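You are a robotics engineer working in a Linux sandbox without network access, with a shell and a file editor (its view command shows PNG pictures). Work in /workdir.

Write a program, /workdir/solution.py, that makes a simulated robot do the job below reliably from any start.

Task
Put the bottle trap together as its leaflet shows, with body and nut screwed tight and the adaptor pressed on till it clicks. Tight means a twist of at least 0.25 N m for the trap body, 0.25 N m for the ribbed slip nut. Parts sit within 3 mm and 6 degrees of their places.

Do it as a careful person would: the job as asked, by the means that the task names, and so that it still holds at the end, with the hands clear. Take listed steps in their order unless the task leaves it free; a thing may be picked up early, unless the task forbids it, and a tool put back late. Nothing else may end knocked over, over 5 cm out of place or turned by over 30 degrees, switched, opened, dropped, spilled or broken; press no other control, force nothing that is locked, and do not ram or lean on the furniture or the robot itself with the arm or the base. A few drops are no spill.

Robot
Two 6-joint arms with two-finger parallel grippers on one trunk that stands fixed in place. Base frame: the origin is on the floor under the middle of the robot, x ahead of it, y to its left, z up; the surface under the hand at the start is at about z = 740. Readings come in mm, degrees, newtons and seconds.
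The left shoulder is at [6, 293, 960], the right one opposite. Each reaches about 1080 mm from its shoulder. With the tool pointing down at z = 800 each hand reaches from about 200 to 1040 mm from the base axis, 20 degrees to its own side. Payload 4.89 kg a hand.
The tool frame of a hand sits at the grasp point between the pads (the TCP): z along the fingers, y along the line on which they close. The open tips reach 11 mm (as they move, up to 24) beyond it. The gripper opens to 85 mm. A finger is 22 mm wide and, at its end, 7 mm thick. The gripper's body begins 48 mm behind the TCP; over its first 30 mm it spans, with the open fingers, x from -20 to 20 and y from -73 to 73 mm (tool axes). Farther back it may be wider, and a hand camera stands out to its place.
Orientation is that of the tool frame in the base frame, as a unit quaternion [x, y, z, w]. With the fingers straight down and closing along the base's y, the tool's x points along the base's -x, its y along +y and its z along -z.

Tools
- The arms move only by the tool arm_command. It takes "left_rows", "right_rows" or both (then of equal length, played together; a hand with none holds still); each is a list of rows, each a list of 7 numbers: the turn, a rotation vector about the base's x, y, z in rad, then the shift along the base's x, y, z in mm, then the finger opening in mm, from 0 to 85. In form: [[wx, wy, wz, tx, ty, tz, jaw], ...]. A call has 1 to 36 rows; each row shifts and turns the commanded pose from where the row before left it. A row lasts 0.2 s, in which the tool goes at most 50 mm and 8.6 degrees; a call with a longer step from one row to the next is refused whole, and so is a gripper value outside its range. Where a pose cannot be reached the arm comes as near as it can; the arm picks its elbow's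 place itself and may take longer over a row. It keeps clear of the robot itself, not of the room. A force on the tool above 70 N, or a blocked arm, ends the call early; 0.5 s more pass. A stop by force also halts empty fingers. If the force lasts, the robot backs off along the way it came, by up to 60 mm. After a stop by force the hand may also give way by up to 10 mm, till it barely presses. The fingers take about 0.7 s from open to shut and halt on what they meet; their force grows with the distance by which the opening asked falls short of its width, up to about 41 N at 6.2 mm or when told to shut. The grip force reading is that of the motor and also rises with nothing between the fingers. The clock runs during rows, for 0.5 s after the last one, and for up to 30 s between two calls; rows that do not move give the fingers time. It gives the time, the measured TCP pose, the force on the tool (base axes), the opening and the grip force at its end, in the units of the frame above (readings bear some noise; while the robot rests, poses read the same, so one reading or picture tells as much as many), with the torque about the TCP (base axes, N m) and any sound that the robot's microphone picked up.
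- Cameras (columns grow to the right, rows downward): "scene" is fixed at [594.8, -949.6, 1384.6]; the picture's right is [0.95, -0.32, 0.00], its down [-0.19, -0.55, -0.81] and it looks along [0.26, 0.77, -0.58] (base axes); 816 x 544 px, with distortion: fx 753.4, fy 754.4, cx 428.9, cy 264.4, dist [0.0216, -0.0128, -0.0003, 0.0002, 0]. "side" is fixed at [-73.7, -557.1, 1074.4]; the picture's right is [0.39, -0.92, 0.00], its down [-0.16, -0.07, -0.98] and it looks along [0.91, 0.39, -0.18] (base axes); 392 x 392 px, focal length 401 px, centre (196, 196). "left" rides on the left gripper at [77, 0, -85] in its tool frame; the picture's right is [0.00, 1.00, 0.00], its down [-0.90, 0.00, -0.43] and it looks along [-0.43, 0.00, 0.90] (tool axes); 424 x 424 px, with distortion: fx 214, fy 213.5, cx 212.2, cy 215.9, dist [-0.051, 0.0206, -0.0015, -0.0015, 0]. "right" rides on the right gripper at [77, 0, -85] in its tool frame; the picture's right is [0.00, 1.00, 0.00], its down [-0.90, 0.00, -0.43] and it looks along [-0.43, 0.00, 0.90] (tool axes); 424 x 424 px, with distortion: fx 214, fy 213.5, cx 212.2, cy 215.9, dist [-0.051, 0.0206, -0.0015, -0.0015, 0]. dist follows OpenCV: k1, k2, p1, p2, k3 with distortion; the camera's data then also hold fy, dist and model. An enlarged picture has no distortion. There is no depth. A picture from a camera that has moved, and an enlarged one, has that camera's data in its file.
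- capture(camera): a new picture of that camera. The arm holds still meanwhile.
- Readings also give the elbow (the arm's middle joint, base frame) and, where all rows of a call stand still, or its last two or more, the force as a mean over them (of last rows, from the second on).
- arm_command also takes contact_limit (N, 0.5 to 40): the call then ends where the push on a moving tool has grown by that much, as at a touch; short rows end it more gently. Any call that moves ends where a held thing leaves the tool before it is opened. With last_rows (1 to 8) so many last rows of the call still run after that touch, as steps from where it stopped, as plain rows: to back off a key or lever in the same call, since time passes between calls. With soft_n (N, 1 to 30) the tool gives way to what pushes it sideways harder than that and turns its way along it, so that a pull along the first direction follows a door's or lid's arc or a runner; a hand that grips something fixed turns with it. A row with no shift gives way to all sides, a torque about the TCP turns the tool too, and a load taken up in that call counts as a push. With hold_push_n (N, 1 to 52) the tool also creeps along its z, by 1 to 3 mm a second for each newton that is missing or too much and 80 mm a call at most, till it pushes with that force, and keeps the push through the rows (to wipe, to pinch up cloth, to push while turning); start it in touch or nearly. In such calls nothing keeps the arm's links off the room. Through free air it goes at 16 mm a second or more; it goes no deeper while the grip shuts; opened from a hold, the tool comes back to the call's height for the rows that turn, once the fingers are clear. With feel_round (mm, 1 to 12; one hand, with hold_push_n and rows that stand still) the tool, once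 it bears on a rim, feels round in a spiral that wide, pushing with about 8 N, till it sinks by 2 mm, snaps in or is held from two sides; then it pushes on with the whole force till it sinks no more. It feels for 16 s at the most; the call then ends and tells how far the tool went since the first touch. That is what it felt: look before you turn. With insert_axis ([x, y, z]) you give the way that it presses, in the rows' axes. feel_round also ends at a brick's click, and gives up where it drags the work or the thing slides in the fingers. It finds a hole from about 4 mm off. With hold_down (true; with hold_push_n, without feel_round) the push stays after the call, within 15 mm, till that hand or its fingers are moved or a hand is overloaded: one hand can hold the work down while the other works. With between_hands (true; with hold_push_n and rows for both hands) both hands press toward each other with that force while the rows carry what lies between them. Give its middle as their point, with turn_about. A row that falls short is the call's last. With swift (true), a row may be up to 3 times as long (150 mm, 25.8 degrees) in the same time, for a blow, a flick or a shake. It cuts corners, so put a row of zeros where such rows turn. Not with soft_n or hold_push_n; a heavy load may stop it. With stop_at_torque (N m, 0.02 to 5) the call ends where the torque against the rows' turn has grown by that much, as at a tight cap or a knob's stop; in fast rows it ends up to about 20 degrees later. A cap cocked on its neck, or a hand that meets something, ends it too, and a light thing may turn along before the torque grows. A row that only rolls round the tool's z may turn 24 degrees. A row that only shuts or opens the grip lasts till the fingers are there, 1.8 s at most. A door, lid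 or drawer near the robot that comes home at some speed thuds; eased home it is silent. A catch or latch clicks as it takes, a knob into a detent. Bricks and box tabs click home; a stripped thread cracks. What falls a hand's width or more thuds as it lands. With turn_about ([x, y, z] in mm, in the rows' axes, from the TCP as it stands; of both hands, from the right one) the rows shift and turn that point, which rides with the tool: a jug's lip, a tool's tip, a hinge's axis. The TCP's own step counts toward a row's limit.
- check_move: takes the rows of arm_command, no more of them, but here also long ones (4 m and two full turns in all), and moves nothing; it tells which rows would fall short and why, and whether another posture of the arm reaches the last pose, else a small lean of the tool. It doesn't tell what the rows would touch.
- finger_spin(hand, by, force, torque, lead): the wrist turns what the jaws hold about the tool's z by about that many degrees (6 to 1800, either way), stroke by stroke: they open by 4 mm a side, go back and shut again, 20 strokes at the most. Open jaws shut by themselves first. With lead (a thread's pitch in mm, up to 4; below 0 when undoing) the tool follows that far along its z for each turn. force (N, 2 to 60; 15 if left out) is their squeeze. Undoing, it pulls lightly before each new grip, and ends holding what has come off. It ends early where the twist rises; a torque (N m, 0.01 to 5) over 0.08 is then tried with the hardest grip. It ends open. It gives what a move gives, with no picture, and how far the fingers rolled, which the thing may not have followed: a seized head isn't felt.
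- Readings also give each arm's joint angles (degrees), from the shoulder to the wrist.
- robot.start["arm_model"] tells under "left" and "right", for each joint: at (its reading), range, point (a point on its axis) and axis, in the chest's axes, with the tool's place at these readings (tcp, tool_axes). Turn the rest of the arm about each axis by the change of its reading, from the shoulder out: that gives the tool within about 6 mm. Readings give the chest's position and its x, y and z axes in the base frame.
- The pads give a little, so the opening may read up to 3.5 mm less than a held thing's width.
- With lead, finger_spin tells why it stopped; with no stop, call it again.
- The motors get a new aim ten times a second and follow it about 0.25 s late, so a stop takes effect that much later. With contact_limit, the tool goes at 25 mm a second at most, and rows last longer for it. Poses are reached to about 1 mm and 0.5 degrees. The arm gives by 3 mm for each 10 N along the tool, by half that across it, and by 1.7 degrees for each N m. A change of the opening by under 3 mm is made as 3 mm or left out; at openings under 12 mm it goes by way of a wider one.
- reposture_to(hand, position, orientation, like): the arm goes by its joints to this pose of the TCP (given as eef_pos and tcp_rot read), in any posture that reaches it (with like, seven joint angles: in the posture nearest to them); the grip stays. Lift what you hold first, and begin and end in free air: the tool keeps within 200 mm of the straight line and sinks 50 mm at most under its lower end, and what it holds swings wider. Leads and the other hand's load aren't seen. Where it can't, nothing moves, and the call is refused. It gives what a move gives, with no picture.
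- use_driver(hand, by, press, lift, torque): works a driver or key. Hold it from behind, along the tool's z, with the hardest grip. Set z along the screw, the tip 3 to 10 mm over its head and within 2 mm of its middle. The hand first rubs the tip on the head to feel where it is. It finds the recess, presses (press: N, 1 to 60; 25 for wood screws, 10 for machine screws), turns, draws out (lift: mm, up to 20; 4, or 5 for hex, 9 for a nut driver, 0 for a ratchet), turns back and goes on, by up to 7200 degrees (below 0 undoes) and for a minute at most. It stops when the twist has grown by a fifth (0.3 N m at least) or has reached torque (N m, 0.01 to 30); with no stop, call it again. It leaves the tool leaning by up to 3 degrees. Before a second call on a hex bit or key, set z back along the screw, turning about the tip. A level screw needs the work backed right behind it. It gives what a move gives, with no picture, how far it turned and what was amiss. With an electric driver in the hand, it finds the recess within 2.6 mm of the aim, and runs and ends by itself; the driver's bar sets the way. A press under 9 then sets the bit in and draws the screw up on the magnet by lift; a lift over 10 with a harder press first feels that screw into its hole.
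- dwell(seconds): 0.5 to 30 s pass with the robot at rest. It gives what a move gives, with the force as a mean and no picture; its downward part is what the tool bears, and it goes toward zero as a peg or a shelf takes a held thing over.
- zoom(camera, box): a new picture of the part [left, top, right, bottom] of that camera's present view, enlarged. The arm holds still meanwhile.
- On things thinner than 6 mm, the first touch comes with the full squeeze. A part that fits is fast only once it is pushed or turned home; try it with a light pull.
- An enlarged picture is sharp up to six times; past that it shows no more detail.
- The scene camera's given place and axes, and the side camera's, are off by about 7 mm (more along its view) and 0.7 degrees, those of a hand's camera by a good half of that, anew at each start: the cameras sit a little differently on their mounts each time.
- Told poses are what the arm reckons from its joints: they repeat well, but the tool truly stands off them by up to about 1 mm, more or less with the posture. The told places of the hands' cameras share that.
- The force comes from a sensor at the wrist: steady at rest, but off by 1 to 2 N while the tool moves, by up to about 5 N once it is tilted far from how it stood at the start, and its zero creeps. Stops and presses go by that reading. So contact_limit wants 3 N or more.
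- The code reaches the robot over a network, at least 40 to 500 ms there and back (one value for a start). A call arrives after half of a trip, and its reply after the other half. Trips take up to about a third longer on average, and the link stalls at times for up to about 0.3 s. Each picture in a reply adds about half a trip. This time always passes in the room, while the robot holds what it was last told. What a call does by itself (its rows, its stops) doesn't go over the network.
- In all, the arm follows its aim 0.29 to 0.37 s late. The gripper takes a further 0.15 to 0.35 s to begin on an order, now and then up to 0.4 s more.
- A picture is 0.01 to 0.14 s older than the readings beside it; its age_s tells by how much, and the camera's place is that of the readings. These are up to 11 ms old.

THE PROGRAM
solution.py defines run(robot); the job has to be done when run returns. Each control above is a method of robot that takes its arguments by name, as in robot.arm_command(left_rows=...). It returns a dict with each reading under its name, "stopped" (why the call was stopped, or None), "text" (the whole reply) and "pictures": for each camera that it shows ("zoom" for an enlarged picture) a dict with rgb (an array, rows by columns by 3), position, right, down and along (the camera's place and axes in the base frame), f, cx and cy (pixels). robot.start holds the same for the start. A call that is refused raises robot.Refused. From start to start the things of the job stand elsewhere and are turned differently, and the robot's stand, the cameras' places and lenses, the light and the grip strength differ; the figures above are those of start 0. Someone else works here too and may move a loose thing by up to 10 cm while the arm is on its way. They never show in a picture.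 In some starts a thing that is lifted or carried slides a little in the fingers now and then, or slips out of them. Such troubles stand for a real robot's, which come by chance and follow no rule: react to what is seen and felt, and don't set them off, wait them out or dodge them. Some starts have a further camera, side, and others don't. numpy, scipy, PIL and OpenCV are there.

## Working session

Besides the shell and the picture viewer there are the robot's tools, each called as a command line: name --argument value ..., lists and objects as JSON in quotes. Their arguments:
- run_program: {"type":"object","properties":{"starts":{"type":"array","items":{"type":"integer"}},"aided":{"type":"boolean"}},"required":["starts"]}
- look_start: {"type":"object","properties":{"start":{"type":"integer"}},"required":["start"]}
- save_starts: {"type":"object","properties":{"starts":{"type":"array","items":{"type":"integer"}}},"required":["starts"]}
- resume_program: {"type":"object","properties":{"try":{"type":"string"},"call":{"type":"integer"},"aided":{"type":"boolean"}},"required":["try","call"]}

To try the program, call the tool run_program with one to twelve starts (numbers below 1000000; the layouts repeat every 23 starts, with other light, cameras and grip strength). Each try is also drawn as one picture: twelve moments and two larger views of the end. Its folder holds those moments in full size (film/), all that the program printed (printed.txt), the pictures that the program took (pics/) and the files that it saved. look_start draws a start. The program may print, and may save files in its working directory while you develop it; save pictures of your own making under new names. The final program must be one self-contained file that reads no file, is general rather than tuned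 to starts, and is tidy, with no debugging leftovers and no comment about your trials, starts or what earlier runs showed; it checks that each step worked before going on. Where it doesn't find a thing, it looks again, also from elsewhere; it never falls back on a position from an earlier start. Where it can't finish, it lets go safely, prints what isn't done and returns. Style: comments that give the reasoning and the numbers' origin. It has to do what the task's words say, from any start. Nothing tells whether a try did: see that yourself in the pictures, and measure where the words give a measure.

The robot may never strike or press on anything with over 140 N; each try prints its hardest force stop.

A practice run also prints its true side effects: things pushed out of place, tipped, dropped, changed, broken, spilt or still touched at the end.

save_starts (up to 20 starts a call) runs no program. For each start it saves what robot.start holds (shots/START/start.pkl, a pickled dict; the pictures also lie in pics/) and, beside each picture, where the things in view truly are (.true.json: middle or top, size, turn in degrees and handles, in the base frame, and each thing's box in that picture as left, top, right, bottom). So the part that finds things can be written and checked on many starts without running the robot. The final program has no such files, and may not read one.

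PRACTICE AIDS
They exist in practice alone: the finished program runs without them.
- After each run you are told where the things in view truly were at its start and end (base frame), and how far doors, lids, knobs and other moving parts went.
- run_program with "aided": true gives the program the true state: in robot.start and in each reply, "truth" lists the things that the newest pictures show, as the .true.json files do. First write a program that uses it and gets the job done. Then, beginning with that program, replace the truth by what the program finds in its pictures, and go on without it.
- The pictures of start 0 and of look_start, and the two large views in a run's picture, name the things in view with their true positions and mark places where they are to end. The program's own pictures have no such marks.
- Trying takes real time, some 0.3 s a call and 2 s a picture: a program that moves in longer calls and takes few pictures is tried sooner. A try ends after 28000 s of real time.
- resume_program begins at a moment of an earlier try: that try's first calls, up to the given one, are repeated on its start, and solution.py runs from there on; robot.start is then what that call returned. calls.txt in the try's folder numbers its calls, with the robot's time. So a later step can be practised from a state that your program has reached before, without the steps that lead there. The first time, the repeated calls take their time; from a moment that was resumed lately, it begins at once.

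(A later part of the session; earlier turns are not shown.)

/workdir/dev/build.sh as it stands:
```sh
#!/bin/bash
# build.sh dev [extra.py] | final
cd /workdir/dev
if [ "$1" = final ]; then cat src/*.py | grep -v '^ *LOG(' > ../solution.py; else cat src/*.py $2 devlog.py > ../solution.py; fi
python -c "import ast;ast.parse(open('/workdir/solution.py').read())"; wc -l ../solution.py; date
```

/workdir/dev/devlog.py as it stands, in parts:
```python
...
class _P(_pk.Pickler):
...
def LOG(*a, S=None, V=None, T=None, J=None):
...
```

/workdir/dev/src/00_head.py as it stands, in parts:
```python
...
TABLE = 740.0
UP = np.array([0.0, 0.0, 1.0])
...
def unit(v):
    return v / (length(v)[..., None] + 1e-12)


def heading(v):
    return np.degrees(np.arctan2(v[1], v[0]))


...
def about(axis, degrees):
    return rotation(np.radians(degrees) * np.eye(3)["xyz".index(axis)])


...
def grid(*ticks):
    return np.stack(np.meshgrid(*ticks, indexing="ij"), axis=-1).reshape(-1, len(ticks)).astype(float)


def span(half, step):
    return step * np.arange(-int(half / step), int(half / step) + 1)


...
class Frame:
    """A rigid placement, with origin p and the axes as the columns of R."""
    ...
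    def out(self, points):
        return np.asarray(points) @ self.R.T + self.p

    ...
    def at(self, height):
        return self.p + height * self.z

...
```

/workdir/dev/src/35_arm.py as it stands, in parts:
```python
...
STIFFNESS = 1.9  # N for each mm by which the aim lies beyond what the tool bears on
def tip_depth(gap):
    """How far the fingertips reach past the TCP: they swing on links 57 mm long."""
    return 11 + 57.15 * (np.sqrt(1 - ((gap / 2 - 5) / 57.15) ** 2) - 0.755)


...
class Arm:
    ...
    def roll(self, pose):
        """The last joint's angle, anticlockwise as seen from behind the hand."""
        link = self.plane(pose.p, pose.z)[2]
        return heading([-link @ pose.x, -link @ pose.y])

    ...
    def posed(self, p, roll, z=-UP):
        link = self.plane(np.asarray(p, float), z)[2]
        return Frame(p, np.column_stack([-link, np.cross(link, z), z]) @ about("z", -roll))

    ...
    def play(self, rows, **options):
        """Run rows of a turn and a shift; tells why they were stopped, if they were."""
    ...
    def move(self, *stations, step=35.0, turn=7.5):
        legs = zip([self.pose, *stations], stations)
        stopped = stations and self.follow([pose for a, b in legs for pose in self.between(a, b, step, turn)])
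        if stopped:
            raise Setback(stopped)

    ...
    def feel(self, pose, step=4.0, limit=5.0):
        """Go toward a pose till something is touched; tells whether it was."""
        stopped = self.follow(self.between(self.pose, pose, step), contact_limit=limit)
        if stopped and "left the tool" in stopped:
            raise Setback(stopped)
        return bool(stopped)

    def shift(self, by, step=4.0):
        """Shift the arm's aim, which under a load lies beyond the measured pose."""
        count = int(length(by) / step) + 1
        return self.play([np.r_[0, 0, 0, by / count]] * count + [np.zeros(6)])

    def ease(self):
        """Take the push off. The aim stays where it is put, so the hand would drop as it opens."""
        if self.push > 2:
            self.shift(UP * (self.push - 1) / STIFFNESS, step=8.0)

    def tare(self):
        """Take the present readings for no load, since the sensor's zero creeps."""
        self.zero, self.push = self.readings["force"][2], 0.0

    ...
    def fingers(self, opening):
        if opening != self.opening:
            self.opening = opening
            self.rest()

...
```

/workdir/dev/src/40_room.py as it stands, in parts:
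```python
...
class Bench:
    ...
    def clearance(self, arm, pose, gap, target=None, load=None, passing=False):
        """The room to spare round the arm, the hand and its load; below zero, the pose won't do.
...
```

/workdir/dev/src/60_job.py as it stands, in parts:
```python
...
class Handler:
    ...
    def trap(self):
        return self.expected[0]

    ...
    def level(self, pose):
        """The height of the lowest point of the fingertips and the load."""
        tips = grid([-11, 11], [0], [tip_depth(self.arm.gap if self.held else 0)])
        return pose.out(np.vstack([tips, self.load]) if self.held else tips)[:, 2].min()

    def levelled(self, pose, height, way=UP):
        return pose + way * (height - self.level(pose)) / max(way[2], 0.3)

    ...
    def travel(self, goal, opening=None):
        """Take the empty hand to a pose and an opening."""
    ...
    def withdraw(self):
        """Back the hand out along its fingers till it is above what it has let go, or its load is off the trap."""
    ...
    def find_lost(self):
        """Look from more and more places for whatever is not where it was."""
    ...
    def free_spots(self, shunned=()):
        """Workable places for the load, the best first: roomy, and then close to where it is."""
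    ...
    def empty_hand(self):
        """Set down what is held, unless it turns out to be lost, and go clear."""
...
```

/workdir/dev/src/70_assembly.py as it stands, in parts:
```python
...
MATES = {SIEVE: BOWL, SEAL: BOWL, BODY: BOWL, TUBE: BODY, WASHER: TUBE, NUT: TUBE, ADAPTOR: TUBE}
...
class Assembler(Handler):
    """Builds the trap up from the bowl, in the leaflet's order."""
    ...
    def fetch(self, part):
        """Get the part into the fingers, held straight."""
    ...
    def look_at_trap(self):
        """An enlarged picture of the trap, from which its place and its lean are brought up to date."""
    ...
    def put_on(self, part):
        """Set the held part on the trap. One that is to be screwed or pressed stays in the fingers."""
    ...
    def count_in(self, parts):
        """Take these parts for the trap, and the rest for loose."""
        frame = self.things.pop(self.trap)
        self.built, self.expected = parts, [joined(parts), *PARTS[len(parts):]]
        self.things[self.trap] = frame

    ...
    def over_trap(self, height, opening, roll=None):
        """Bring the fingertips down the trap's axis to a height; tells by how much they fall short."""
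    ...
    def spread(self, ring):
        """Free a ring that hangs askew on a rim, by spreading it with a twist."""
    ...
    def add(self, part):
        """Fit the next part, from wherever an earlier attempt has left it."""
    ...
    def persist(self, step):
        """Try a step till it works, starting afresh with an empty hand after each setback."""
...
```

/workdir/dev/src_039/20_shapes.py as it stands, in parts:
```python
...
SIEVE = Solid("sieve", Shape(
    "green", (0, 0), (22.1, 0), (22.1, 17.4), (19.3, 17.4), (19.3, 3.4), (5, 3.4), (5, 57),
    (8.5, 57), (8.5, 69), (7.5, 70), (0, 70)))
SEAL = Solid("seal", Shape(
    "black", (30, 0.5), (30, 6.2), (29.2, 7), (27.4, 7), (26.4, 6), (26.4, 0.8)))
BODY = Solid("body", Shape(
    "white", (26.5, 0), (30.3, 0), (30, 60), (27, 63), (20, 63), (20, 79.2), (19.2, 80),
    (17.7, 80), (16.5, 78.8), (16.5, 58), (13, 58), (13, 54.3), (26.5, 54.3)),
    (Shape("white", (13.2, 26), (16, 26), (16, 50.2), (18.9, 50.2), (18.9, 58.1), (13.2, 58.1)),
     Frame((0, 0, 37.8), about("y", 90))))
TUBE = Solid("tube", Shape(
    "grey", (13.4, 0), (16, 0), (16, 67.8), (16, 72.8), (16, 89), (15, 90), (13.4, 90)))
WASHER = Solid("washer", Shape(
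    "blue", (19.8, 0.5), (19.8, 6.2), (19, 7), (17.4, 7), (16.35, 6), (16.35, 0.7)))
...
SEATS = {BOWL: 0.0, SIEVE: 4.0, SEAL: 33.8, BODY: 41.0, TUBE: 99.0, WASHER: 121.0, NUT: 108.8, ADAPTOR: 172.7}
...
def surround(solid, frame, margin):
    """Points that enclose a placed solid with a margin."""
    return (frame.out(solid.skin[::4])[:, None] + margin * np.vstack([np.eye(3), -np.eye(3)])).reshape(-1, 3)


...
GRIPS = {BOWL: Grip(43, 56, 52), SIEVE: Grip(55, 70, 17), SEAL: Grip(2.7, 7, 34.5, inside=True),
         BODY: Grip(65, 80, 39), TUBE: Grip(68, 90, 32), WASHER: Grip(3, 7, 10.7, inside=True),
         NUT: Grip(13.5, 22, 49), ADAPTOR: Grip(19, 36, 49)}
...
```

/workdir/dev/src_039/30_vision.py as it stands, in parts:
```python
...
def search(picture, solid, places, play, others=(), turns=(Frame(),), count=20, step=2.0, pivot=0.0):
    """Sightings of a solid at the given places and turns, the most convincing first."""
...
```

View /workdir/dev/m1.png

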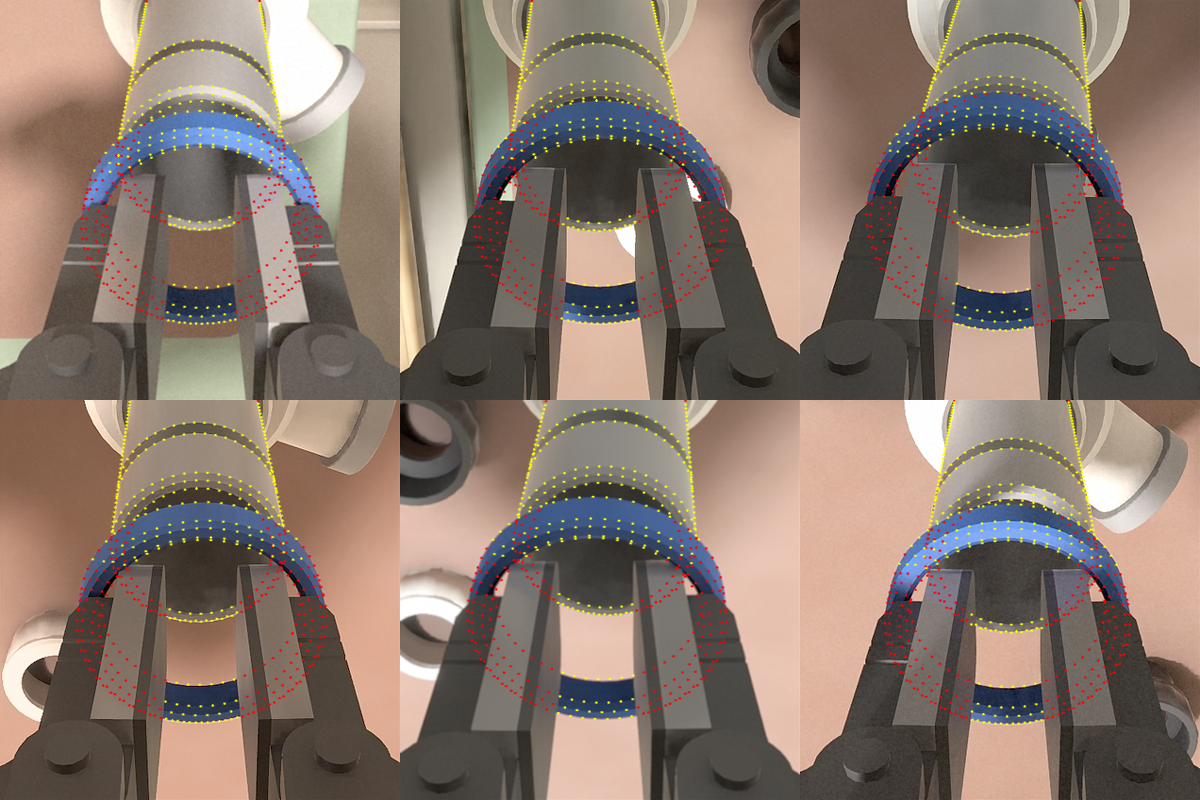

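```bash
cd /workdir/dev && cat > x4.py <<'E'

def _truth(j, name):
    return next((x for x in j.robot.capture(camera=j.arm.side)['truth'] if x['name'].split()[-1] == name), None)
def _state(j, ring):
    j.withdraw(); j.arm.fingers(70.0)
    t = _truth(j, ring.name)
    if t is None: return 'lost', t
    top = t['foot_top_z'][1] - TABLE
    return ('off' if top < SEATS[ring] + 4 else 'seat' if top < SEATS[ring] + 10 else 'hung'), t
def _hanging(j, ring):
    mate = MATES[ring]; rim = j.things[j.trap].at(SEATS[mate] + mate.height)
    picture = j.arm.picture(surround(ring, Frame(rim - 6 * UP), 16))
    turns = [Frame(R=about("z", yaw) @ about("y", tilt)) for yaw, tilt in grid(range(0, 360, 24), [8, 16, 24])]
    places = rim + grid(span(ring.radius / 3, 2.0), span(ring.radius / 3, 2.0), range(-14, 1, 2))
    found = search(picture, ring, places, np.array([3, 3, 3, 6, 6, 1]), [(j.trap.core if 0 else mate, j.things[j.trap] + SEATS[mate] * j.things[j.trap].z)], turns, 2)
    s = found[0]
    LOG("   hanging", s.support, s.colour, s.frame.p - rim, s.frame.tilt, heading(s.frame.z), V=(picture, s))
    return s.frame, rim
def _facing(j, p, d, axis):
    poses = [j.arm.posed(p, r) for r in span(95, 5)]
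    return max(poses, key=lambda q: abs(getattr(q, axis) @ d))
def _A(j, ring): j.spread(ring)
def _enter(j, ring):
    arm, grip = j.arm, GRIPS[ring]
    f, rim = _hanging(j, ring); d = unit(f.z * [1, 1, 0])
    pose = _facing(j, [*f.p[:2], rim[2] + 1.5 + tip_depth(grip.width)], d, 'x')
    j.travel(pose + (3.5 * d + 14 * UP + (j.headroom - rim[2] - 14) * UP), grip.loose)
    arm.tare(); t = arm.feel(pose + 3.5 * d); arm.ease()
    LOG("   enter", t, arm.pose.p - pose.p, S=arm)
    return pose, d
def _B(j, ring):
    arm, grip = j.arm, GRIPS[ring]
    pose, d = _enter(j, ring)
    arm.move(pose + -1.0 * d)
    arm.fingers(grip.tight)
    r = arm.roll(arm.pose)
    arm.move(arm.posed(arm.pose.p, r + 45), arm.posed(arm.pose.p, r - 45))
    arm.fingers(grip.loose)
def _C(j, ring):
    arm, grip = j.arm, GRIPS[ring]
    pose, d = _enter(j, ring)
    arm.move(pose + -(8.0 if ring is WASHER else 8.0) * d, step=2.0)
    LOG("   pushed", S=arm)
    arm.move(pose, step=3.0)
def _D(j, ring):
    arm = j.arm
    f, rim = _hanging(j, ring); d = unit(f.z * [1, 1, 0]); gap = 2 * ring.radius + 20
    low = f.out(ring.skin)[:, 2].min()
    pose = _facing(j, [*f.p[:2], max(low - 12, TABLE + SEATS[ring] + 1) + tip_depth(gap)], d, 'y')
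    j.travel(j.levelled(pose, j.headroom), gap)
    arm.tare(); arm.feel(pose)
    arm.move(pose + -11.5 * d, step=3.0)
    LOG("   pad", S=arm)
    arm.move(pose + (-12 * d + 9 * UP), step=2.0)
    LOG("   pad up", S=arm)
    arm.move(pose + 9 * UP)
def _takeoff(j, ring, spot):
    arm = j.arm; w = 2 * ring.radius
    j.look_at_trap()
    j.over_trap(SEATS[ring] + 1.5, w + 10)
    arm.fingers(w - 1.5)
    g = arm.gap
    j.held = None
    arm.move(j.levelled(arm.pose, j.headroom, j.things[j.trap].z), step=10.0)
    over = arm.posed([*spot[:2], arm.pose.p[2]], arm.roll(arm.pose))
    arm.move(over); arm.move(arm.posed(over.p, _SPOTROLL[0]))
    arm.move(arm.posed([*spot[:2], TABLE + 5 + tip_depth(w)], _SPOTROLL[0]), step=20.0)
    arm.fingers(w + 8)
    j.count_in(j.built[:-1]); j.withdraw()
    t = _truth(j, ring.name)
    LOG("   took off", g, t and t['centre'])
    if t and t['centre'][2] < 750: j.things[ring] = Frame([*t['centre'][:2], TABLE])
_SPOTROLL = [0]
def _trials(j, ring, n, rng, variants, off):
    sight = j.sight; spot = None
    for k in range(n):
        try:
            j.empty_hand(); j.find_lost()
            if ring in j.things:
                a = rng.uniform(0, 6.28); o = off * np.array([np.cos(a), np.sin(a), 0])
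                j.fetch(ring)
                if spot is None:
                    spot = next(p for p in j.free_spots() if any(j.bench.clearance(j.arm, j.arm.posed(p + 25 * UP, r), 75) > 3 for r in span(150, 30)))
                    _SPOTROLL[0] = max(span(150, 30), key=lambda r: j.bench.clearance(j.arm, j.arm.posed(spot + 25 * UP, r), 75))
                j.sight = lambda part: sight(part) + o
                try: j.put_on(ring)
                finally: del j.sight
            elif ring not in j.built: j.count_in(j.built + [ring])
            s, t = _state(j, ring); LOG("TRIAL", ring.name, s, t and t['tilt'])
            for v in list(rng.permutation(list(variants))) * 2:
                if s != 'hung': break
                j.look_at_trap(); t0 = t['tilt']
                globals()['_' + v](j, ring)
                s, t = _state(j, ring); LOG("REMEDY", ring.name, v, s, t0, t and t['tilt'])
            if s == 'seat': _takeoff(j, ring, spot)
            elif s != 'hung': j.count_in(j.built[:-1])
        except Setback as e: LOG("SETBACK", e)
def run(robot):
    j = Assembler(robot); rng = np.random.default_rng(int(abs(j.arm.pose.p[0]) * 10))
    j.persist(j.settle_in); j.persist(j.moor)
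    for part in (SIEVE, SEAL, BODY, TUBE): j.persist(partial(j.add, part))
    _trials(j, WASHER, 7, rng, 'ABCD', 1.7)
E
./build.sh dev x4.py
```

```text
1963 ../solution.py
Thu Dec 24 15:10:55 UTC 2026
```

run_program --starts '[3,7,12,18,19]' --aided true

```text
start 3: the program ran to its end; ended at 1256 s after 741 calls; force stops 0; side effects: trap bowl is still touched; picture: runs/047_start3/film.png
truly, at the start (base frame, mm): trap bowl middle [814.0, -380.0, 768.0], turned -127.0 degrees; scrap sieve middle [911.0, -442.0, 775.0], turned -134.0 degrees; bowl seal middle [938.0, -325.0, 743.0], turned -95.0 degrees; inlet tube middle [806.0, -488.0, 785.0], turned -128.0 degrees; tube washer middle [906.0, -195.0, 743.0], turned 132.0 degrees; trap body middle [642.0, -314.0, 780.0], turned -14.0 degrees; ribbed slip nut middle [809.0, -239.0, 752.0], turned -28.0 degrees; waste adaptor middle [762.0, -179.0, 758.0], turned -63.0 degrees; hand towel middle [445.0, -703.0, 760.0], its own corners [[540.0, -741.0, 741.0], [509.0, -649.0, 741.0], [290.0, -704.0, 741.0], [461.0, -685.0, 768.0]], 24% lying open; wooden linen tray middle [643.0, -601.0, 751.0], turned -135.0 degrees
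truly, at the end (base frame, mm): trap bowl middle [694.0, -278.0, 768.0], turned -127.0 degrees; scrap sieve middle [695.0, -277.0, 779.0], turned 135.0 degrees; bowl seal middle [694.0, -278.0, 777.0], turned -96.0 degrees; inlet tube middle [825.0, -392.0, 756.0], turned -147.0 degrees; tube washer middle [685.0, -278.0, 864.0], turned 66.0 degrees; trap body middle [708.0, -280.0, 821.0], turned -10.0 degrees; ribbed slip nut middle [809.0, -239.0, 752.0], turned -28.0 degrees; waste adaptor middle [762.0, -179.0, 758.0], turned -63.0 degrees; wooden linen tray middle [643.0, -601.0, 751.0], turned -135.0 degrees

start 7: the program ran to its end; ended at 1155 s after 678 calls; force stops 0; side effects: trap bowl is still touched; picture: runs/047_start7/film.png
truly, at the start (base frame, mm): trap bowl middle [788.0, -66.0, 768.0], turned 166.0 degrees; scrap sieve middle [847.0, -204.0, 775.0], turned 75.0 degrees; bowl seal middle [626.0, -213.0, 743.0], turned 145.0 degrees; inlet tube middle [776.0, -400.0, 785.0], turned 139.0 degrees; tube washer middle [679.0, -322.0, 743.0], turned -162.0 degrees; trap body middle [917.0, -316.0, 780.0], turned 22.0 degrees; ribbed slip nut middle [778.0, -292.0, 752.0], turned -51.0 degrees; waste adaptor middle [754.0, -172.0, 758.0], turned 72.0 degrees; wooden linen tray middle [573.0, -530.0, 751.0], turned -135.0 degrees; hand towel middle [374.0, -633.0, 760.0], its own corners [[469.0, -671.0, 741.0], [438.0, -579.0, 741.0], [219.0, -633.0, 741.0], [390.0, -614.0, 768.0]], 24% lying open
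truly, at the end (base frame, mm): trap bowl middle [700.0, -126.0, 768.0], turned 166.0 degrees; scrap sieve middle [700.0, -126.0, 779.0], turned 0.0 degrees; bowl seal middle [700.0, -125.0, 777.0], turned 175.0 degrees; inlet tube middle [495.0, -274.0, 755.0], turned 34.0 degrees; tube washer middle [706.0, -139.0, 860.0], turned 106.0 degrees; trap body middle [713.0, -119.0, 821.0], turned 28.0 degrees; ribbed slip nut middle [778.0, -292.0, 752.0], turned -51.0 degrees; waste adaptor middle [838.0, -129.0, 758.0], turned 67.0 degrees; wooden linen tray middle [573.0, -530.0, 751.0], turned -135.0 degrees
Trying again: the adaptor is not in the fingers.

start 12: the program ran to its end; ended at 681 s after 321 calls; force stops 0; side effects: trap bowl is still touched; picture: runs/047_start12/film.png
truly, at the start (base frame, mm): trap bowl middle [900.0, -380.0, 768.0], turned 37.0 degrees; scrap sieve middle [697.0, -231.0, 775.0], turned 92.0 degrees; bowl seal middle [769.0, -282.0, 743.0], turned -97.0 degrees; inlet tube middle [979.0, -183.0, 785.0], turned -43.0 degrees; tube washer middle [792.0, -166.0, 743.0], turned 110.0 degrees; trap body middle [874.0, -97.0, 780.0], turned -168.0 degrees; ribbed slip nut middle [889.0, -219.0, 752.0], turned -45.0 degrees; waste adaptor middle [806.0, -21.0, 758.0], turned -51.0 degrees; hand towel middle [445.0, -562.0, 760.0], its own corners [[540.0, -600.0, 741.0], [509.0, -508.0, 741.0], [290.0, -562.0, 741.0], [461.0, -544.0, 768.0]], 24% lying open; wooden linen tray middle [643.0, -460.0, 751.0], turned -135.0 degrees
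truly, at the end (base frame, mm): trap bowl middle [699.0, -126.0, 768.0], turned 55.0 degrees; scrap sieve middle [700.0, -125.0, 779.0], turned 13.0 degrees; bowl seal middle [700.0, -125.0, 777.0], turned -84.0 degrees; inlet tube middle [803.0, -225.0, 785.0], turned -25.0 degrees; tube washer middle [797.0, -226.0, 826.0], turned -35.0 degrees; trap body middle [685.0, -125.0, 821.0], turned 178.0 degrees; ribbed slip nut middle [889.0, -219.0, 752.0], turned -45.0 degrees; waste adaptor middle [806.0, -21.0, 758.0], turned -51.0 degrees; wooden linen tray middle [643.0, -460.0, 751.0], turned -135.0 degrees; leaflet middle [1101.0, -431.0, 873.0], turned -135.0 degrees

start 18: the program ran to its end; ended at 1255 s after 642 calls; force stops 0; side effects: trap bowl is still touched; picture: runs/047_start18/film.png
truly, at the start (base frame, mm): trap bowl middle [766.0, -191.0, 768.0], turned -39.0 degrees; scrap sieve middle [932.0, -317.0, 775.0], turned 63.0 degrees; bowl seal middle [870.0, -116.0, 743.0], turned 74.0 degrees; inlet tube middle [982.0, -199.0, 785.0], turned -33.0 degrees; tube washer middle [907.0, -411.0, 743.0], turned 96.0 degrees; trap body middle [842.0, -291.0, 780.0], turned 37.0 degrees; ribbed slip nut middle [848.0, -497.0, 752.0], turned -118.0 degrees; waste adaptor middle [700.0, -261.0, 758.0], turned -97.0 degrees; wooden linen tray middle [643.0, -530.0, 751.0], turned -135.0 degrees; hand towel middle [445.0, -633.0, 760.0], its own corners [[540.0, -671.0, 741.0], [509.0, -579.0, 741.0], [290.0, -633.0, 741.0], [460.0, -614.0, 768.0]], 24% lying open
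truly, at the end (base frame, mm): trap bowl middle [735.0, -153.0, 768.0], turned -39.0 degrees; scrap sieve middle [735.0, -153.0, 779.0], turned -12.0 degrees; bowl seal middle [735.0, -154.0, 777.0], turned 77.0 degrees; inlet tube middle [759.0, -227.0, 756.0], turned 63.0 degrees; tube washer middle [732.0, -140.0, 860.0], turned -104.0 degrees; trap body middle [746.0, -144.0, 821.0], turned 40.0 degrees; ribbed slip nut middle [848.0, -497.0, 752.0], turned -118.0 degrees; waste adaptor middle [700.0, -261.0, 758.0], turned -97.0 degrees; wooden linen tray middle [643.0, -530.0, 751.0], turned -135.0 degrees

start 19: the program ran to its end; ended at 882 s after 489 calls; force stops 0; side effects: trap bowl is still touched; picture: runs/047_start19/film.png
truly, at the start (base frame, mm): trap bowl middle [808.0, -245.0, 768.0], turned -20.0 degrees; scrap sieve middle [1046.0, -437.0, 775.0], turned 5.0 degrees; bowl seal middle [942.0, -300.0, 743.0], turned 130.0 degrees; inlet tube middle [857.0, -554.0, 785.0], turned 148.0 degrees; tube washer middle [813.0, -438.0, 743.0], turned -57.0 degrees; trap body middle [881.0, -165.0, 780.0], turned 173.0 degrees; ribbed slip nut middle [835.0, -359.0, 752.0], turned -146.0 degrees; waste adaptor middle [688.0, -360.0, 758.0], turned 136.0 degrees
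truly, at the end (base frame, mm): trap bowl middle [782.0, -252.0, 768.0], turned -22.0 degrees; scrap sieve middle [782.0, -252.0, 779.0], turned -77.0 degrees; bowl seal middle [782.0, -252.0, 778.0], turned 128.0 degrees; inlet tube middle [816.0, -447.0, 785.0], turned 16.0 degrees; tube washer middle [816.0, -447.0, 743.0], turned -134.0 degrees; trap body middle [790.0, -240.0, 821.0], turned 59.0 degrees; ribbed slip nut middle [835.0, -359.0, 752.0], turned -146.0 degrees; waste adaptor middle [688.0, -360.0, 758.0], turned 136.0 degrees; wooden linen tray middle [679.0, -637.0, 751.0], turned -135.0 degrees; leaflet middle [1137.0, -608.0, 873.0], turned -135.0 degrees
Trying again: stopped in row 6 (right hand): the held thing left the tool; the commanded pose is now the measured one.
Trying again: stopped in row 6 (right hand): the held thing left the tool; the commanded pose is now the measured one.
```

```bash
cd /workdir/dev && cp final_039.py ../solution.py; cat ../runs/047*/log.txt | grep "^TRIAL\|^REMEDY" | awk '{print $1,$2,$3,($1=="REMEDY"?$4:"")}' | sort | uniq -c; cat ../runs/047*/log.txt | grep "SETBACK\|CRASH" | cut -c1-150 | head; grep -h "TRIAL\|REMEDY\|hanging\|enter\|pushed\|pad\|took" ../runs/047_start3/log.txt | cut -c1-130 | head -30
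```

```text
     33 REMEDY washer A hung
      1 REMEDY washer A seat
     34 REMEDY washer B hung
      1 REMEDY washer B seat
     34 REMEDY washer C hung
     33 REMEDY washer D hung
      2 REMEDY washer D seat
     19 TRIAL washer hung 
      4 TRIAL washer off 
      6 TRIAL washer seat 
SETBACK the fingers met something on their way to the washer
SETBACK stopped in row 6 (right hand): the held thing left the tool; the commanded pose is now the measured one | #114 t206 z849.5 F[0.2, 1.1, -0.4] T
SETBACK stopped in row 6 (right hand): the held thing left the tool; the commanded pose is now the measured one | #131 t243 z850.4 F[0.6, 0.4, -0.7] T
SETBACK the fingers met something on their way to the washer
SETBACK the fingers met something on their way to the washer
SETBACK the fingers met something on their way to the washer
SETBACK something has been moved
SETBACK the fingers met something on their way to the washer
SETBACK the adaptor is not in the fingers | #30 t67 z780.2 F[-0.3, -0.3, 0.3] Tz0.00 g65.2/0   {bowl [788, -66] y166.0 t0 [740, 796]}
SETBACK stopped in row 5 (right hand): the held thing left the tool; the commanded pose is now the measured one
TRIAL washer hung 24
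 hanging 0.82 0.92 [-0.12 0.07 -6.04] 23.98 174.74 v34
 pad | #182 t389 z923.5 F[-0.7, 0.2, 0] Tz-0.01 g59.5/0  
 pad up | #183 t391 z931.3 F[-0.4, 0.2, 0.4] Tz0.00 g59.5/0  
REMEDY washer D hung 24 24
REMEDY washer A hung 24 20
 hanging 0.75 0.93 [ 0.13 0.22 -6.47] 19.57 -151.52 v37
 enter False [-3.59 -1.61 -0.19] | #203 t419 z955.3 F[-0.4, -0.1, 0.6] Tz0.02 g0.0/26  
REMEDY washer B hung 20 19
 hanging 0.75 0.94 [ 0.29 0.22 -6.76] 19.12 -152.17 v39
 enter False [-3.44 -1.22 -0.4 ] | #215 t438 z955.1 F[-0.4, 0.3, 0.5] Tz0.03 g0.0/28  
 pushed | #216 t440 z955.6 F[-0.8, 0.2, 0.3] Tz0.01 g0.0/24  
REMEDY washer C hung 19 19
 hanging 0.74 0.95 [-0.01 0.25 -6.42] 17.76 -151.43 v41
 pad | #226 t456 z924.1 F[-1, 0.4, 0.5] Tz0.00 g59.5/0  
 pad up | #227 t458 z933.9 F[-0.6, 0.2, 0.3] Tz0.00 g59.5/0  
REMEDY washer D hung 19 19
REMEDY washer A hung 19 19
 hanging 0.73 0.96 [ 0.14 0.48 -6.84] 19.03 -134.89 v44
 enter False [-2.37 -2.49 -0.2 ] | #247 t484 z955.3 F[-0.2, 0.4, 0.5] Tz0.01 g0.0/26  
REMEDY washer B seat 19 0
 took off 40.30 [908, -254, 743]
TRIAL washer hung 25
 hanging 0.13 0.01 [ 1.98 2.26 -10.04] 22.69 -1.45 v50
 pad | #303 t583 z919.0 F[-0.5, 0, 0.1] Tz0.00 g59.5/0  
 pad up | #304 t585 z928.0 F[-0.5, 0.1, 0.2] Tz0.00 g59.5/0  
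REMEDY washer D hung 25 25
 hanging 0.13 0.02 [ 5.38 1.84 -6.56] 18.03 -97.16 v52
 enter False [-0.72 -3.21 0.1 ] | #313 t600 z955.6 F[-0.1, 0.1, 0.5] Tz0.01 g0.0/26  
REMEDY washer B hung 25 24
```

```bash
cd /workdir/dev && python - <<'E'
s=open('x4.py').read()
i=s.index('def _C(');k=s.index('def _takeoff')
s=s[:i]+'''def _C(j, ring, twist=False):
    arm, grip = j.arm, GRIPS[ring]
    pose, d = _enter(j, ring)
    t = arm.feel(pose + -18.0 * d, step=1.5, limit=3.0)
    LOG("   pushed", t, (arm.pose.p - pose.p) @ d, S=arm, T=(j.robot, ring.name, 'tube'))
    if twist:
        r = arm.roll(arm.pose); p = arm.pose.p - 1.5 * d
        arm.move(arm.posed(p, r + 40), arm.posed(p, r - 40))
        LOG("   twisted", S=arm, T=(j.robot, ring.name, 'tube'))
    arm.move(arm.pose + (pose.p - arm.pose.p), step=3.0)
def _G(j, ring): _C(j, ring, True)
def _D(j, ring):
    arm = j.arm
    f, rim = _hanging(j, ring); d = unit(f.z * [1, 1, 0]); gap = 2 * ring.radius + 20
    low = f.out(ring.skin)[:, 2].min()
    pose = _facing(j, [*f.p[:2], max(low - 10, TABLE + SEATS[ring] + 1) + tip_depth(gap)], d, 'y')
    j.travel(j.levelled(pose, j.headroom), gap)
    arm.tare(); arm.feel(pose)
    t = arm.feel(pose + -24 * d, step=2.0, limit=3.0)
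    LOG("   pad", t, (arm.pose.p - pose.p) @ d, S=arm, T=(j.robot, ring.name, 'tube'))
    arm.shift(10 * UP, step=2.0)
    LOG("   pad up", S=arm, T=(j.robot, ring.name, 'tube'))
    arm.move(pose + 10 * UP)
def _H(j, ring):
    arm = j.arm
    f, rim = _hanging(j, ring); d = unit(f.z * [1, 1, 0]); gap = 2 * MATES[ring].radius + 0.5
    pose = _facing(j, [*f.p[:2], rim[2] - 8 + tip_depth(gap)], d, 'y') + 2.0 * d
    j.travel(j.levelled(pose, j.headroom), gap)
    arm.tare(); t = arm.feel(pose, step=2.0, limit=5.0)
    LOG("   press", t, j.level(arm.pose) - rim[2], S=arm, T=(j.robot, ring.name, 'tube'))
    arm.shift(-10 * d - 3 * UP, step=2.0)
    LOG("   wiped", j.level(arm.pose) - rim[2], S=arm, T=(j.robot, ring.name, 'tube'))
    arm.shift(10 * UP + 6 * d)
'''+s[k:]
s=s.replace('''    arm.fingers(w - 1.5)
    g = arm.gap
''','''    low = arm.pose
    for o in (0.2, -0.3, 0.6, -0.8, 0.0, -1.3, 0.4, -0.5):
        arm.fingers(w + o); g = arm.gap
        arm.move(low + 10 * UP, step=4.0)
        T = {x['name'].split()[-1]: x['centre'][2] - TABLE for x in j.robot.capture(camera=arm.side)['truth']}
        if T.get(ring.name, 0) > SEATS[ring] + 9 and T.get('tube', 0) < 146.5: break
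        arm.move(low, step=4.0); arm.fingers(w + 8)
    else: raise RuntimeError('no take-off')
    g = (o, g)
''')
s=s.replace('''    LOG("   took off", g, t and t['centre'])
''','''    LOG("   took off", g, t and t['centre'])
    u = _truth(j, 'tube')
    if ring is WASHER and u and abs(u['centre'][2] - 884) > 3: raise RuntimeError('tube out')
''')
s=s.replace("_trials(j, WASHER, 7, rng, 'ABCD', 1.7)","with suppress(RuntimeError): _trials(j, WASHER, 9, rng, 'CGDH', 1.9)").replace("list(variants))) * 2","list(variants)))")
open('x4.py','w').write(s)
E
./build.sh dev x4.py
```

```text
1987 ../solution.py
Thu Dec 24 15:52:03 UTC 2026
```

run_program --starts '[3,12,18]' --aided true

```text
start 3: the program ran to its end; ended at 1061 s after 627 calls; force stops 0; side effects: trap bowl is still touched; picture: runs/048_start3/film.png
truly, at the start (base frame, mm): trap bowl middle [814.0, -380.0, 768.0], turned -127.0 degrees; scrap sieve middle [911.0, -442.0, 775.0], turned -134.0 degrees; bowl seal middle [938.0, -325.0, 743.0], turned -95.0 degrees; inlet tube middle [806.0, -488.0, 785.0], turned -128.0 degrees; tube washer middle [906.0, -195.0, 743.0], turned 132.0 degrees; trap body middle [642.0, -314.0, 780.0], turned -14.0 degrees; ribbed slip nut middle [809.0, -239.0, 752.0], turned -28.0 degrees; waste adaptor middle [762.0, -179.0, 758.0], turned -63.0 degrees; hand towel middle [445.0, -703.0, 760.0], its own corners [[540.0, -741.0, 741.0], [509.0, -649.0, 741.0], [290.0, -704.0, 741.0], [461.0, -685.0, 768.0]], 24% lying open; wooden linen tray middle [643.0, -601.0, 751.0], turned -135.0 degrees
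truly, at the end (base frame, mm): trap bowl middle [695.0, -282.0, 771.0], turned -128.0 degrees; scrap sieve middle [696.0, -283.0, 782.0], turned 136.0 degrees; bowl seal middle [696.0, -282.0, 780.0], turned -98.0 degrees; inlet tube middle [704.0, -294.0, 886.0], turned -100.0 degrees; tube washer middle [703.0, -291.0, 866.0], turned 111.0 degrees; trap body middle [713.0, -289.0, 822.0], turned -9.0 degrees; ribbed slip nut middle [809.0, -239.0, 752.0], turned -28.0 degrees; waste adaptor middle [762.0, -179.0, 758.0], turned -63.0 degrees; wooden linen tray middle [643.0, -601.0, 751.0], turned -135.0 degrees

start 12: the program ran to its end; ended at 572 s after 266 calls; force stops 0; side effects: trap bowl is still touched; picture: runs/048_start12/film.png
truly, at the start (base frame, mm): trap bowl middle [900.0, -380.0, 768.0], turned 37.0 degrees; scrap sieve middle [697.0, -231.0, 775.0], turned 92.0 degrees; bowl seal middle [769.0, -282.0, 743.0], turned -97.0 degrees; inlet tube middle [979.0, -183.0, 785.0], turned -43.0 degrees; tube washer middle [792.0, -166.0, 743.0], turned 110.0 degrees; trap body middle [874.0, -97.0, 780.0], turned -168.0 degrees; ribbed slip nut middle [889.0, -219.0, 752.0], turned -45.0 degrees; waste adaptor middle [806.0, -21.0, 758.0], turned -51.0 degrees; hand towel middle [445.0, -562.0, 760.0], its own corners [[540.0, -600.0, 741.0], [509.0, -508.0, 741.0], [290.0, -562.0, 741.0], [461.0, -544.0, 768.0]], 24% lying open; wooden linen tray middle [643.0, -460.0, 751.0], turned -135.0 degrees
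truly, at the end (base frame, mm): trap bowl middle [701.0, -126.0, 768.0], turned 56.0 degrees; scrap sieve middle [701.0, -126.0, 779.0], turned 16.0 degrees; bowl seal middle [701.0, -126.0, 778.0], turned -82.0 degrees; inlet tube middle [701.0, -127.0, 884.0], turned -57.0 degrees; tube washer middle [701.0, -127.0, 865.0], turned 34.0 degrees; trap body middle [687.0, -126.0, 821.0], turned -178.0 degrees; ribbed slip nut middle [889.0, -219.0, 752.0], turned -45.0 degrees; waste adaptor middle [806.0, -21.0, 758.0], turned -51.0 degrees; wooden linen tray middle [643.0, -460.0, 751.0], turned -135.0 degrees
Trying again: stopped in row 17 (right hand): the held thing left the tool; the commanded pose is now the measured one.

start 18: the program ran to its end; ended at 515 s after 236 calls; force stops 0; side effects: trap bowl is still touched; picture: runs/048_start18/film.png
truly, at the start (base frame, mm): trap bowl middle [766.0, -191.0, 768.0], turned -39.0 degrees; scrap sieve middle [932.0, -317.0, 775.0], turned 63.0 degrees; bowl seal middle [870.0, -116.0, 743.0], turned 74.0 degrees; inlet tube middle [982.0, -199.0, 785.0], turned -33.0 degrees; tube washer middle [907.0, -411.0, 743.0], turned 96.0 degrees; trap body middle [842.0, -291.0, 780.0], turned 37.0 degrees; ribbed slip nut middle [848.0, -497.0, 752.0], turned -118.0 degrees; waste adaptor middle [700.0, -261.0, 758.0], turned -97.0 degrees; wooden linen tray middle [643.0, -530.0, 751.0], turned -135.0 degrees; hand towel middle [445.0, -633.0, 760.0], its own corners [[540.0, -671.0, 741.0], [509.0, -579.0, 741.0], [290.0, -633.0, 741.0], [460.0, -614.0, 768.0]], 24% lying open
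truly, at the end (base frame, mm): trap bowl middle [728.0, -160.0, 768.0], turned -39.0 degrees; scrap sieve middle [728.0, -160.0, 779.0], turned -12.0 degrees; bowl seal middle [728.0, -160.0, 777.0], turned 74.0 degrees; inlet tube middle [728.0, -161.0, 884.0], turned -76.0 degrees; tube washer middle [728.0, -160.0, 864.0], turned 104.0 degrees; trap body middle [739.0, -151.0, 821.0], turned 40.0 degrees; ribbed slip nut middle [848.0, -497.0, 752.0], turned -118.0 degrees; waste adaptor middle [700.0, -261.0, 758.0], turned -97.0 degrees; wooden linen tray middle [643.0, -530.0, 751.0], turned -135.0 degrees
Trying again: stopped in row 11 (right hand): the held thing left the tool; the commanded pose is now the measured one.
```

```bash
cd /workdir/dev && cp final_039.py ../solution.py; cat ../runs/048*/log.txt | grep "^TRIAL\|^REMEDY" | awk '{print $1,$2,$3,($1=="REMEDY"?$4:"")}' | sort | uniq -c; grep -h "REMEDY\|pushed\|pad\|took\|twisted\|press\|wiped\|CRASH" ../runs/048*/log.txt | sed 's/#[0-9]* t[0-9]* //; s/Tz[^{]*//; s/ y-*[0-9.]*//g; s/\[[0-9]*, -*[0-9]*\] t/t/g' | cut -c1-120 | head -60
```

```text
      9 REMEDY washer C hung
      9 REMEDY washer D hung
      9 REMEDY washer G hung
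      1 REMEDY washer G seat
     10 REMEDY washer H hung
     10 TRIAL washer hung 
      1 TRIAL washer seat 
 press True 3.92 | z957.7 F[-1.2, 0.2, 1.1] {tube t1 [839, 929]} {washer t3 [926, 935]}
 wiped 1.11 | z954.9 F[-0.8, -0.5, 0.2] {tube t0 [839, 929]} {washer t13 [917, 936]}
REMEDY washer H hung 20 13
 pushed False -17.68 | z956.1 F[-0.7, -0.1, 0.7] {tube t6 [838, 932]} {washer t0 [861, 868]}
 twisted | z956.2 F[-0.7, -0.8, -0.1] {tube t6 [838, 932]} {washer t0 [861, 868]}
REMEDY washer G seat 13 0
 press True -4.39 | z949.4 F[-0.4, 0.1, 0.1] {tube t1 [841, 931]} {washer t23 [917, 939]}
 wiped -5.09 | z948.7 F[-2.6, 1.7, 3.1] {tube t5 [839, 931]} {washer t21 [916, 938]}
REMEDY washer H hung 23 26
 pushed True -14.30 | z956.5 F[-0.9, 0.6, 0.3] {tube t6 [839, 932]} {washer t18 [918, 937]}
REMEDY washer C hung 26 20
 pushed False -16.56 | z955.1 F[-1.3, 2.5, 0.3] {tube t8 [839, 934]} {washer t12 [921, 935]}
 twisted | z955.8 F[-0.4, 0.4, 0.2] {tube t4 [839, 931]} {washer t4 [860, 871]}
REMEDY washer G hung 20 4
 pad True -17.46 | z917.5 F[-0.4, 0.8, 0.7] {tube t7 [839, 934]} {washer t4 [860, 871]}
 pad up | z926.7 F[-0.4, 0.4, 0.4] {tube t7 [839, 933]} {washer t4 [860, 871]}
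REMEDY washer D hung 4 4
 pushed False -17.57 | z955.5 F[-0.9, 0.4, 0.5] {tube t4 [839, 932]} {washer t4 [860, 871]}
 twisted | z955.7 F[-0.7, 0.4, 0.5] {tube t4 [839, 932]} {washer t4 [860, 871]}
REMEDY washer G hung 4 4
 press False -8.38 | z945.5 F[-0.5, 0.4, 0.7] {tube t4 [839, 932]} {washer t4 [860, 871]}
 wiped -11.29 | z942.6 F[-0.9, 2.4, 2.2] {tube t9 [838, 934]} {washer t4 [860, 871]}
REMEDY washer H hung 4 4
 pushed False -17.72 | z955.7 F[-0.5, 0.4, 0.4] {tube t4 [839, 932]} {washer t4 [860, 871]}
REMEDY washer C hung 4 4
 pad True -18.90 | z915.9 F[-0.5, 0.4, 0.7] {tube t9 [838, 934]} {washer t5 [860, 871]}
 pad up | z925.5 F[-0.6, 0.5, 0.1] {tube t7 [839, 933]} {washer t4 [860, 871]}
REMEDY washer D hung 4 4
 pad True -18.18 | z915.7 F[-0.7, 0.5, 0.3] {tube t10 [838, 934]} {washer t5 [860, 872]}
 pad up | z925.9 F[-0.4, 0.2, 0.3] {tube t8 [838, 934]} {washer t5 [860, 872]}
REMEDY washer D hung 4 5
 press True -0.38 | z954.4 F[-0.4, 0.3, 1.8] {tube t5 [839, 932]} {washer t5 [860, 872]}
 wiped -1.88 | z952.9 F[-0.8, 0.1, 4.9] {tube t4 [840, 932]} {washer t5 [860, 872]}
REMEDY washer H hung 5 5
 pushed False -17.29 | z955.2 F[-0.8, 0.3, 0.5] {tube t5 [839, 932]} {washer t5 [860, 872]}
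 twisted | z955.2 F[-1, 0.5, 0.5] {tube t5 [839, 932]} {washer t5 [860, 872]}
REMEDY washer G hung 5 5
 pushed False -18.06 | z957.0 F[-0.3, 0.5, 0.2] {tube t5 [839, 932]} {washer t5 [860, 872]}
REMEDY washer C hung 5 5
 pad True -18.49 | z919.5 F[0, 0.9, 0.8] {tube t10 [839, 935]} {washer t5 [860, 872]}
 pad up | z928.8 F[0, 0.1, 0.4] {tube t10 [838, 934]} {washer t5 [860, 872]}
REMEDY washer D hung 5 5
 press True -4.12 | z950.8 F[-0.3, 0.3, 1.5] {tube t11 [838, 935]} {washer t5 [860, 872]}
 wiped -6.64 | z948.3 F[-0.6, 2.8, 2.4] {tube t14 [838, 935]} {washer t6 [860, 872]}
REMEDY washer H hung 5 6
 pushed False -17.64 | z957.4 F[0.1, 0.1, 0.6] {tube t10 [838, 934]} {washer t6 [860, 872]}
REMEDY washer C hung 6 6
 pushed False -17.74 | z956.6 F[-0.6, 0.4, 0.4] {tube t6 [839, 933]} {washer t6 [860, 872]}
 twisted | z956.8 F[-0.3, 0.4, 0.3] {tube t6 [839, 933]} {washer t6 [860, 872]}
REMEDY washer G hung 6 6
 pad True -18.70 | z916.2 F[-0.4, 0.4, 0.1] {tube t14 [838, 935]} {washer t7 [860, 872]}
 pad up | z925.8 F[-0.7, 0.4, 0.1] {tube t14 [838, 935]} {washer t7 [860, 872]}
REMEDY washer D hung 6 7
 pushed False -17.15 | z956.9 F[-0.3, 0.4, 0.3] {tube t9 [838, 934]} {washer t7 [860, 873]}
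REMEDY washer C hung 7 7
 pushed False -18.00 | z957.4 F[-0.6, 0.8, 0.4] {tube t7 [839, 933]} {washer t7 [860, 873]}
 twisted | z957.3 F[0, 0.4, 0.4] {tube t7 [839, 933]} {washer t7 [860, 873]}
REMEDY washer G hung 7 7
 press False -9.57 | z945.4 F[-0.1, 0, 1.1] {tube t6 [839, 933]} {washer t6 [860, 873]}
 wiped -11.58 | z943.4 F[-0.5, 1.6, 2.6] {tube t12 [838, 935]} {washer t7 [860, 872]}
```

```bash
cd /workdir/dev && python - <<'E'
s=open('x4.py').read()
i=s.index('def _A(');k=s.index('_SPOTROLL = [0]')
s=s[:i]+'''def _P(j, ring, twist=0, turn=0):
    arm = j.arm; T = (j.robot, ring.name, MATES[ring].name)
    f, rim = _hanging(j, ring); d = about('z', turn) @ unit(f.z * [1, 1, 0]); gap = 2 * ring.radius - 17
    pose = _facing(j, [*f.p[:2], rim[2] + tip_depth(gap)], d, 'y')
    j.travel(j.levelled(pose, j.headroom), gap)
    arm.tare(); t = arm.feel(pose, step=2.0, limit=6.0)
    LOG("   press", t, j.level(arm.pose) - rim[2], S=arm, T=T)
    if t:
        arm.shift(-UP * (10 - arm.push) / STIFFNESS, step=2.0)
        LOG("   firm", j.level(arm.pose) - rim[2], S=arm, T=T)
        if twist:
            a = np.r_[0, 0, np.radians(7.5), 0, 0, 0]
            arm.play([a] * 3 + [-a] * 6 + [a] * 3 + [0 * a])
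            LOG("   twisted", j.level(arm.pose) - rim[2], S=arm, T=T)
    arm.ease()
def _T(j, ring): _P(j, ring, 1)
def _takeoff(j, ring, spot):
    arm = j.arm; w = 2 * ring.radius
    j.look_at_trap()
    j.over_trap(SEATS[ring] + 1.5, w + 10)
    low = arm.pose
    for o in ((-3,) if ring is WASHER else (0.2, -0.3, -0.8, -1.3, -2)):
        arm.fingers(w + o)
        arm.move(low + 10 * UP, step=4.0)
        T = {x['name'].split()[-1]: x['centre'][2] - TABLE for x in j.robot.capture(camera=arm.side)['truth']}
        if T.get(ring.name, 0) > SEATS[ring] + 9: break
        arm.move(low, step=4.0); arm.fingers(w + 8)
    else: raise RuntimeError('no take-off')
    arm.move(j.levelled(arm.pose, j.headroom), step=10.0)
    over = arm.posed([*spot[:2], arm.pose.p[2]], arm.roll(arm.pose))
    arm.move(over); arm.move(arm.posed(over.p, _SPOTROLL[0]))
    h = 23 if ring is WASHER and T.get('tube', 0) > 148 else 0
    arm.move(arm.posed([*spot[:2], TABLE + h + 12 + tip_depth(w)], _SPOTROLL[0]), step=20.0)
    arm.feel(arm.pose + -(14 if h else 9) * UP); arm.ease()
    arm.fingers(w + 8)
    j.count_in(j.built[:-1]); j.withdraw()
    t, u = _truth(j, ring.name), _truth(j, 'tube')
    LOG("   took off", o, t and t['centre'], u and u['centre'], T=(j.robot, 'bowl'))
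    if ring is WASHER and u and u['centre'][2] < 800:
        j.count_in(j.built[:-1]); j.things[TUBE] = Frame([*u['centre'][:2], TABLE])
        if u['tilt'] > 5 or t['centre'][2] > 750: raise RuntimeError('tube fell')
        j.lost = lambda: []
        try: j.add(TUBE)
        except Setback as e: raise RuntimeError(str(e))
        finally: del j.lost
    if t and t['centre'][2] < 750: j.things[ring] = Frame([*t['centre'][:2], TABLE])
'''+s[k:]
s=s.replace("SEATS[ring] + 10 else","SEATS[ring] + 13 else").replace("list(variants)))","list(variants))) * 2")
i=s.index('    for part in (SIEVE, SEAL')
s=s[:i]+'''    j.persist(partial(j.add, SIEVE))
    try: _trials(j, SEAL, 6, rng, 'PT', 2.2)
    except RuntimeError as e: LOG("CRASH", e)
    for part in (SEAL, BODY, TUBE): j.persist(partial(j.add, part))
    try: _trials(j, WASHER, 7, rng, 'PT', 1.9)
    except RuntimeError as e: LOG("CRASH", e)
'''
open('x4.py','w').write(s)
E
./build.sh dev x4.py
```

```text
1962 ../solution.py
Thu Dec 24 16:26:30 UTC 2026
```

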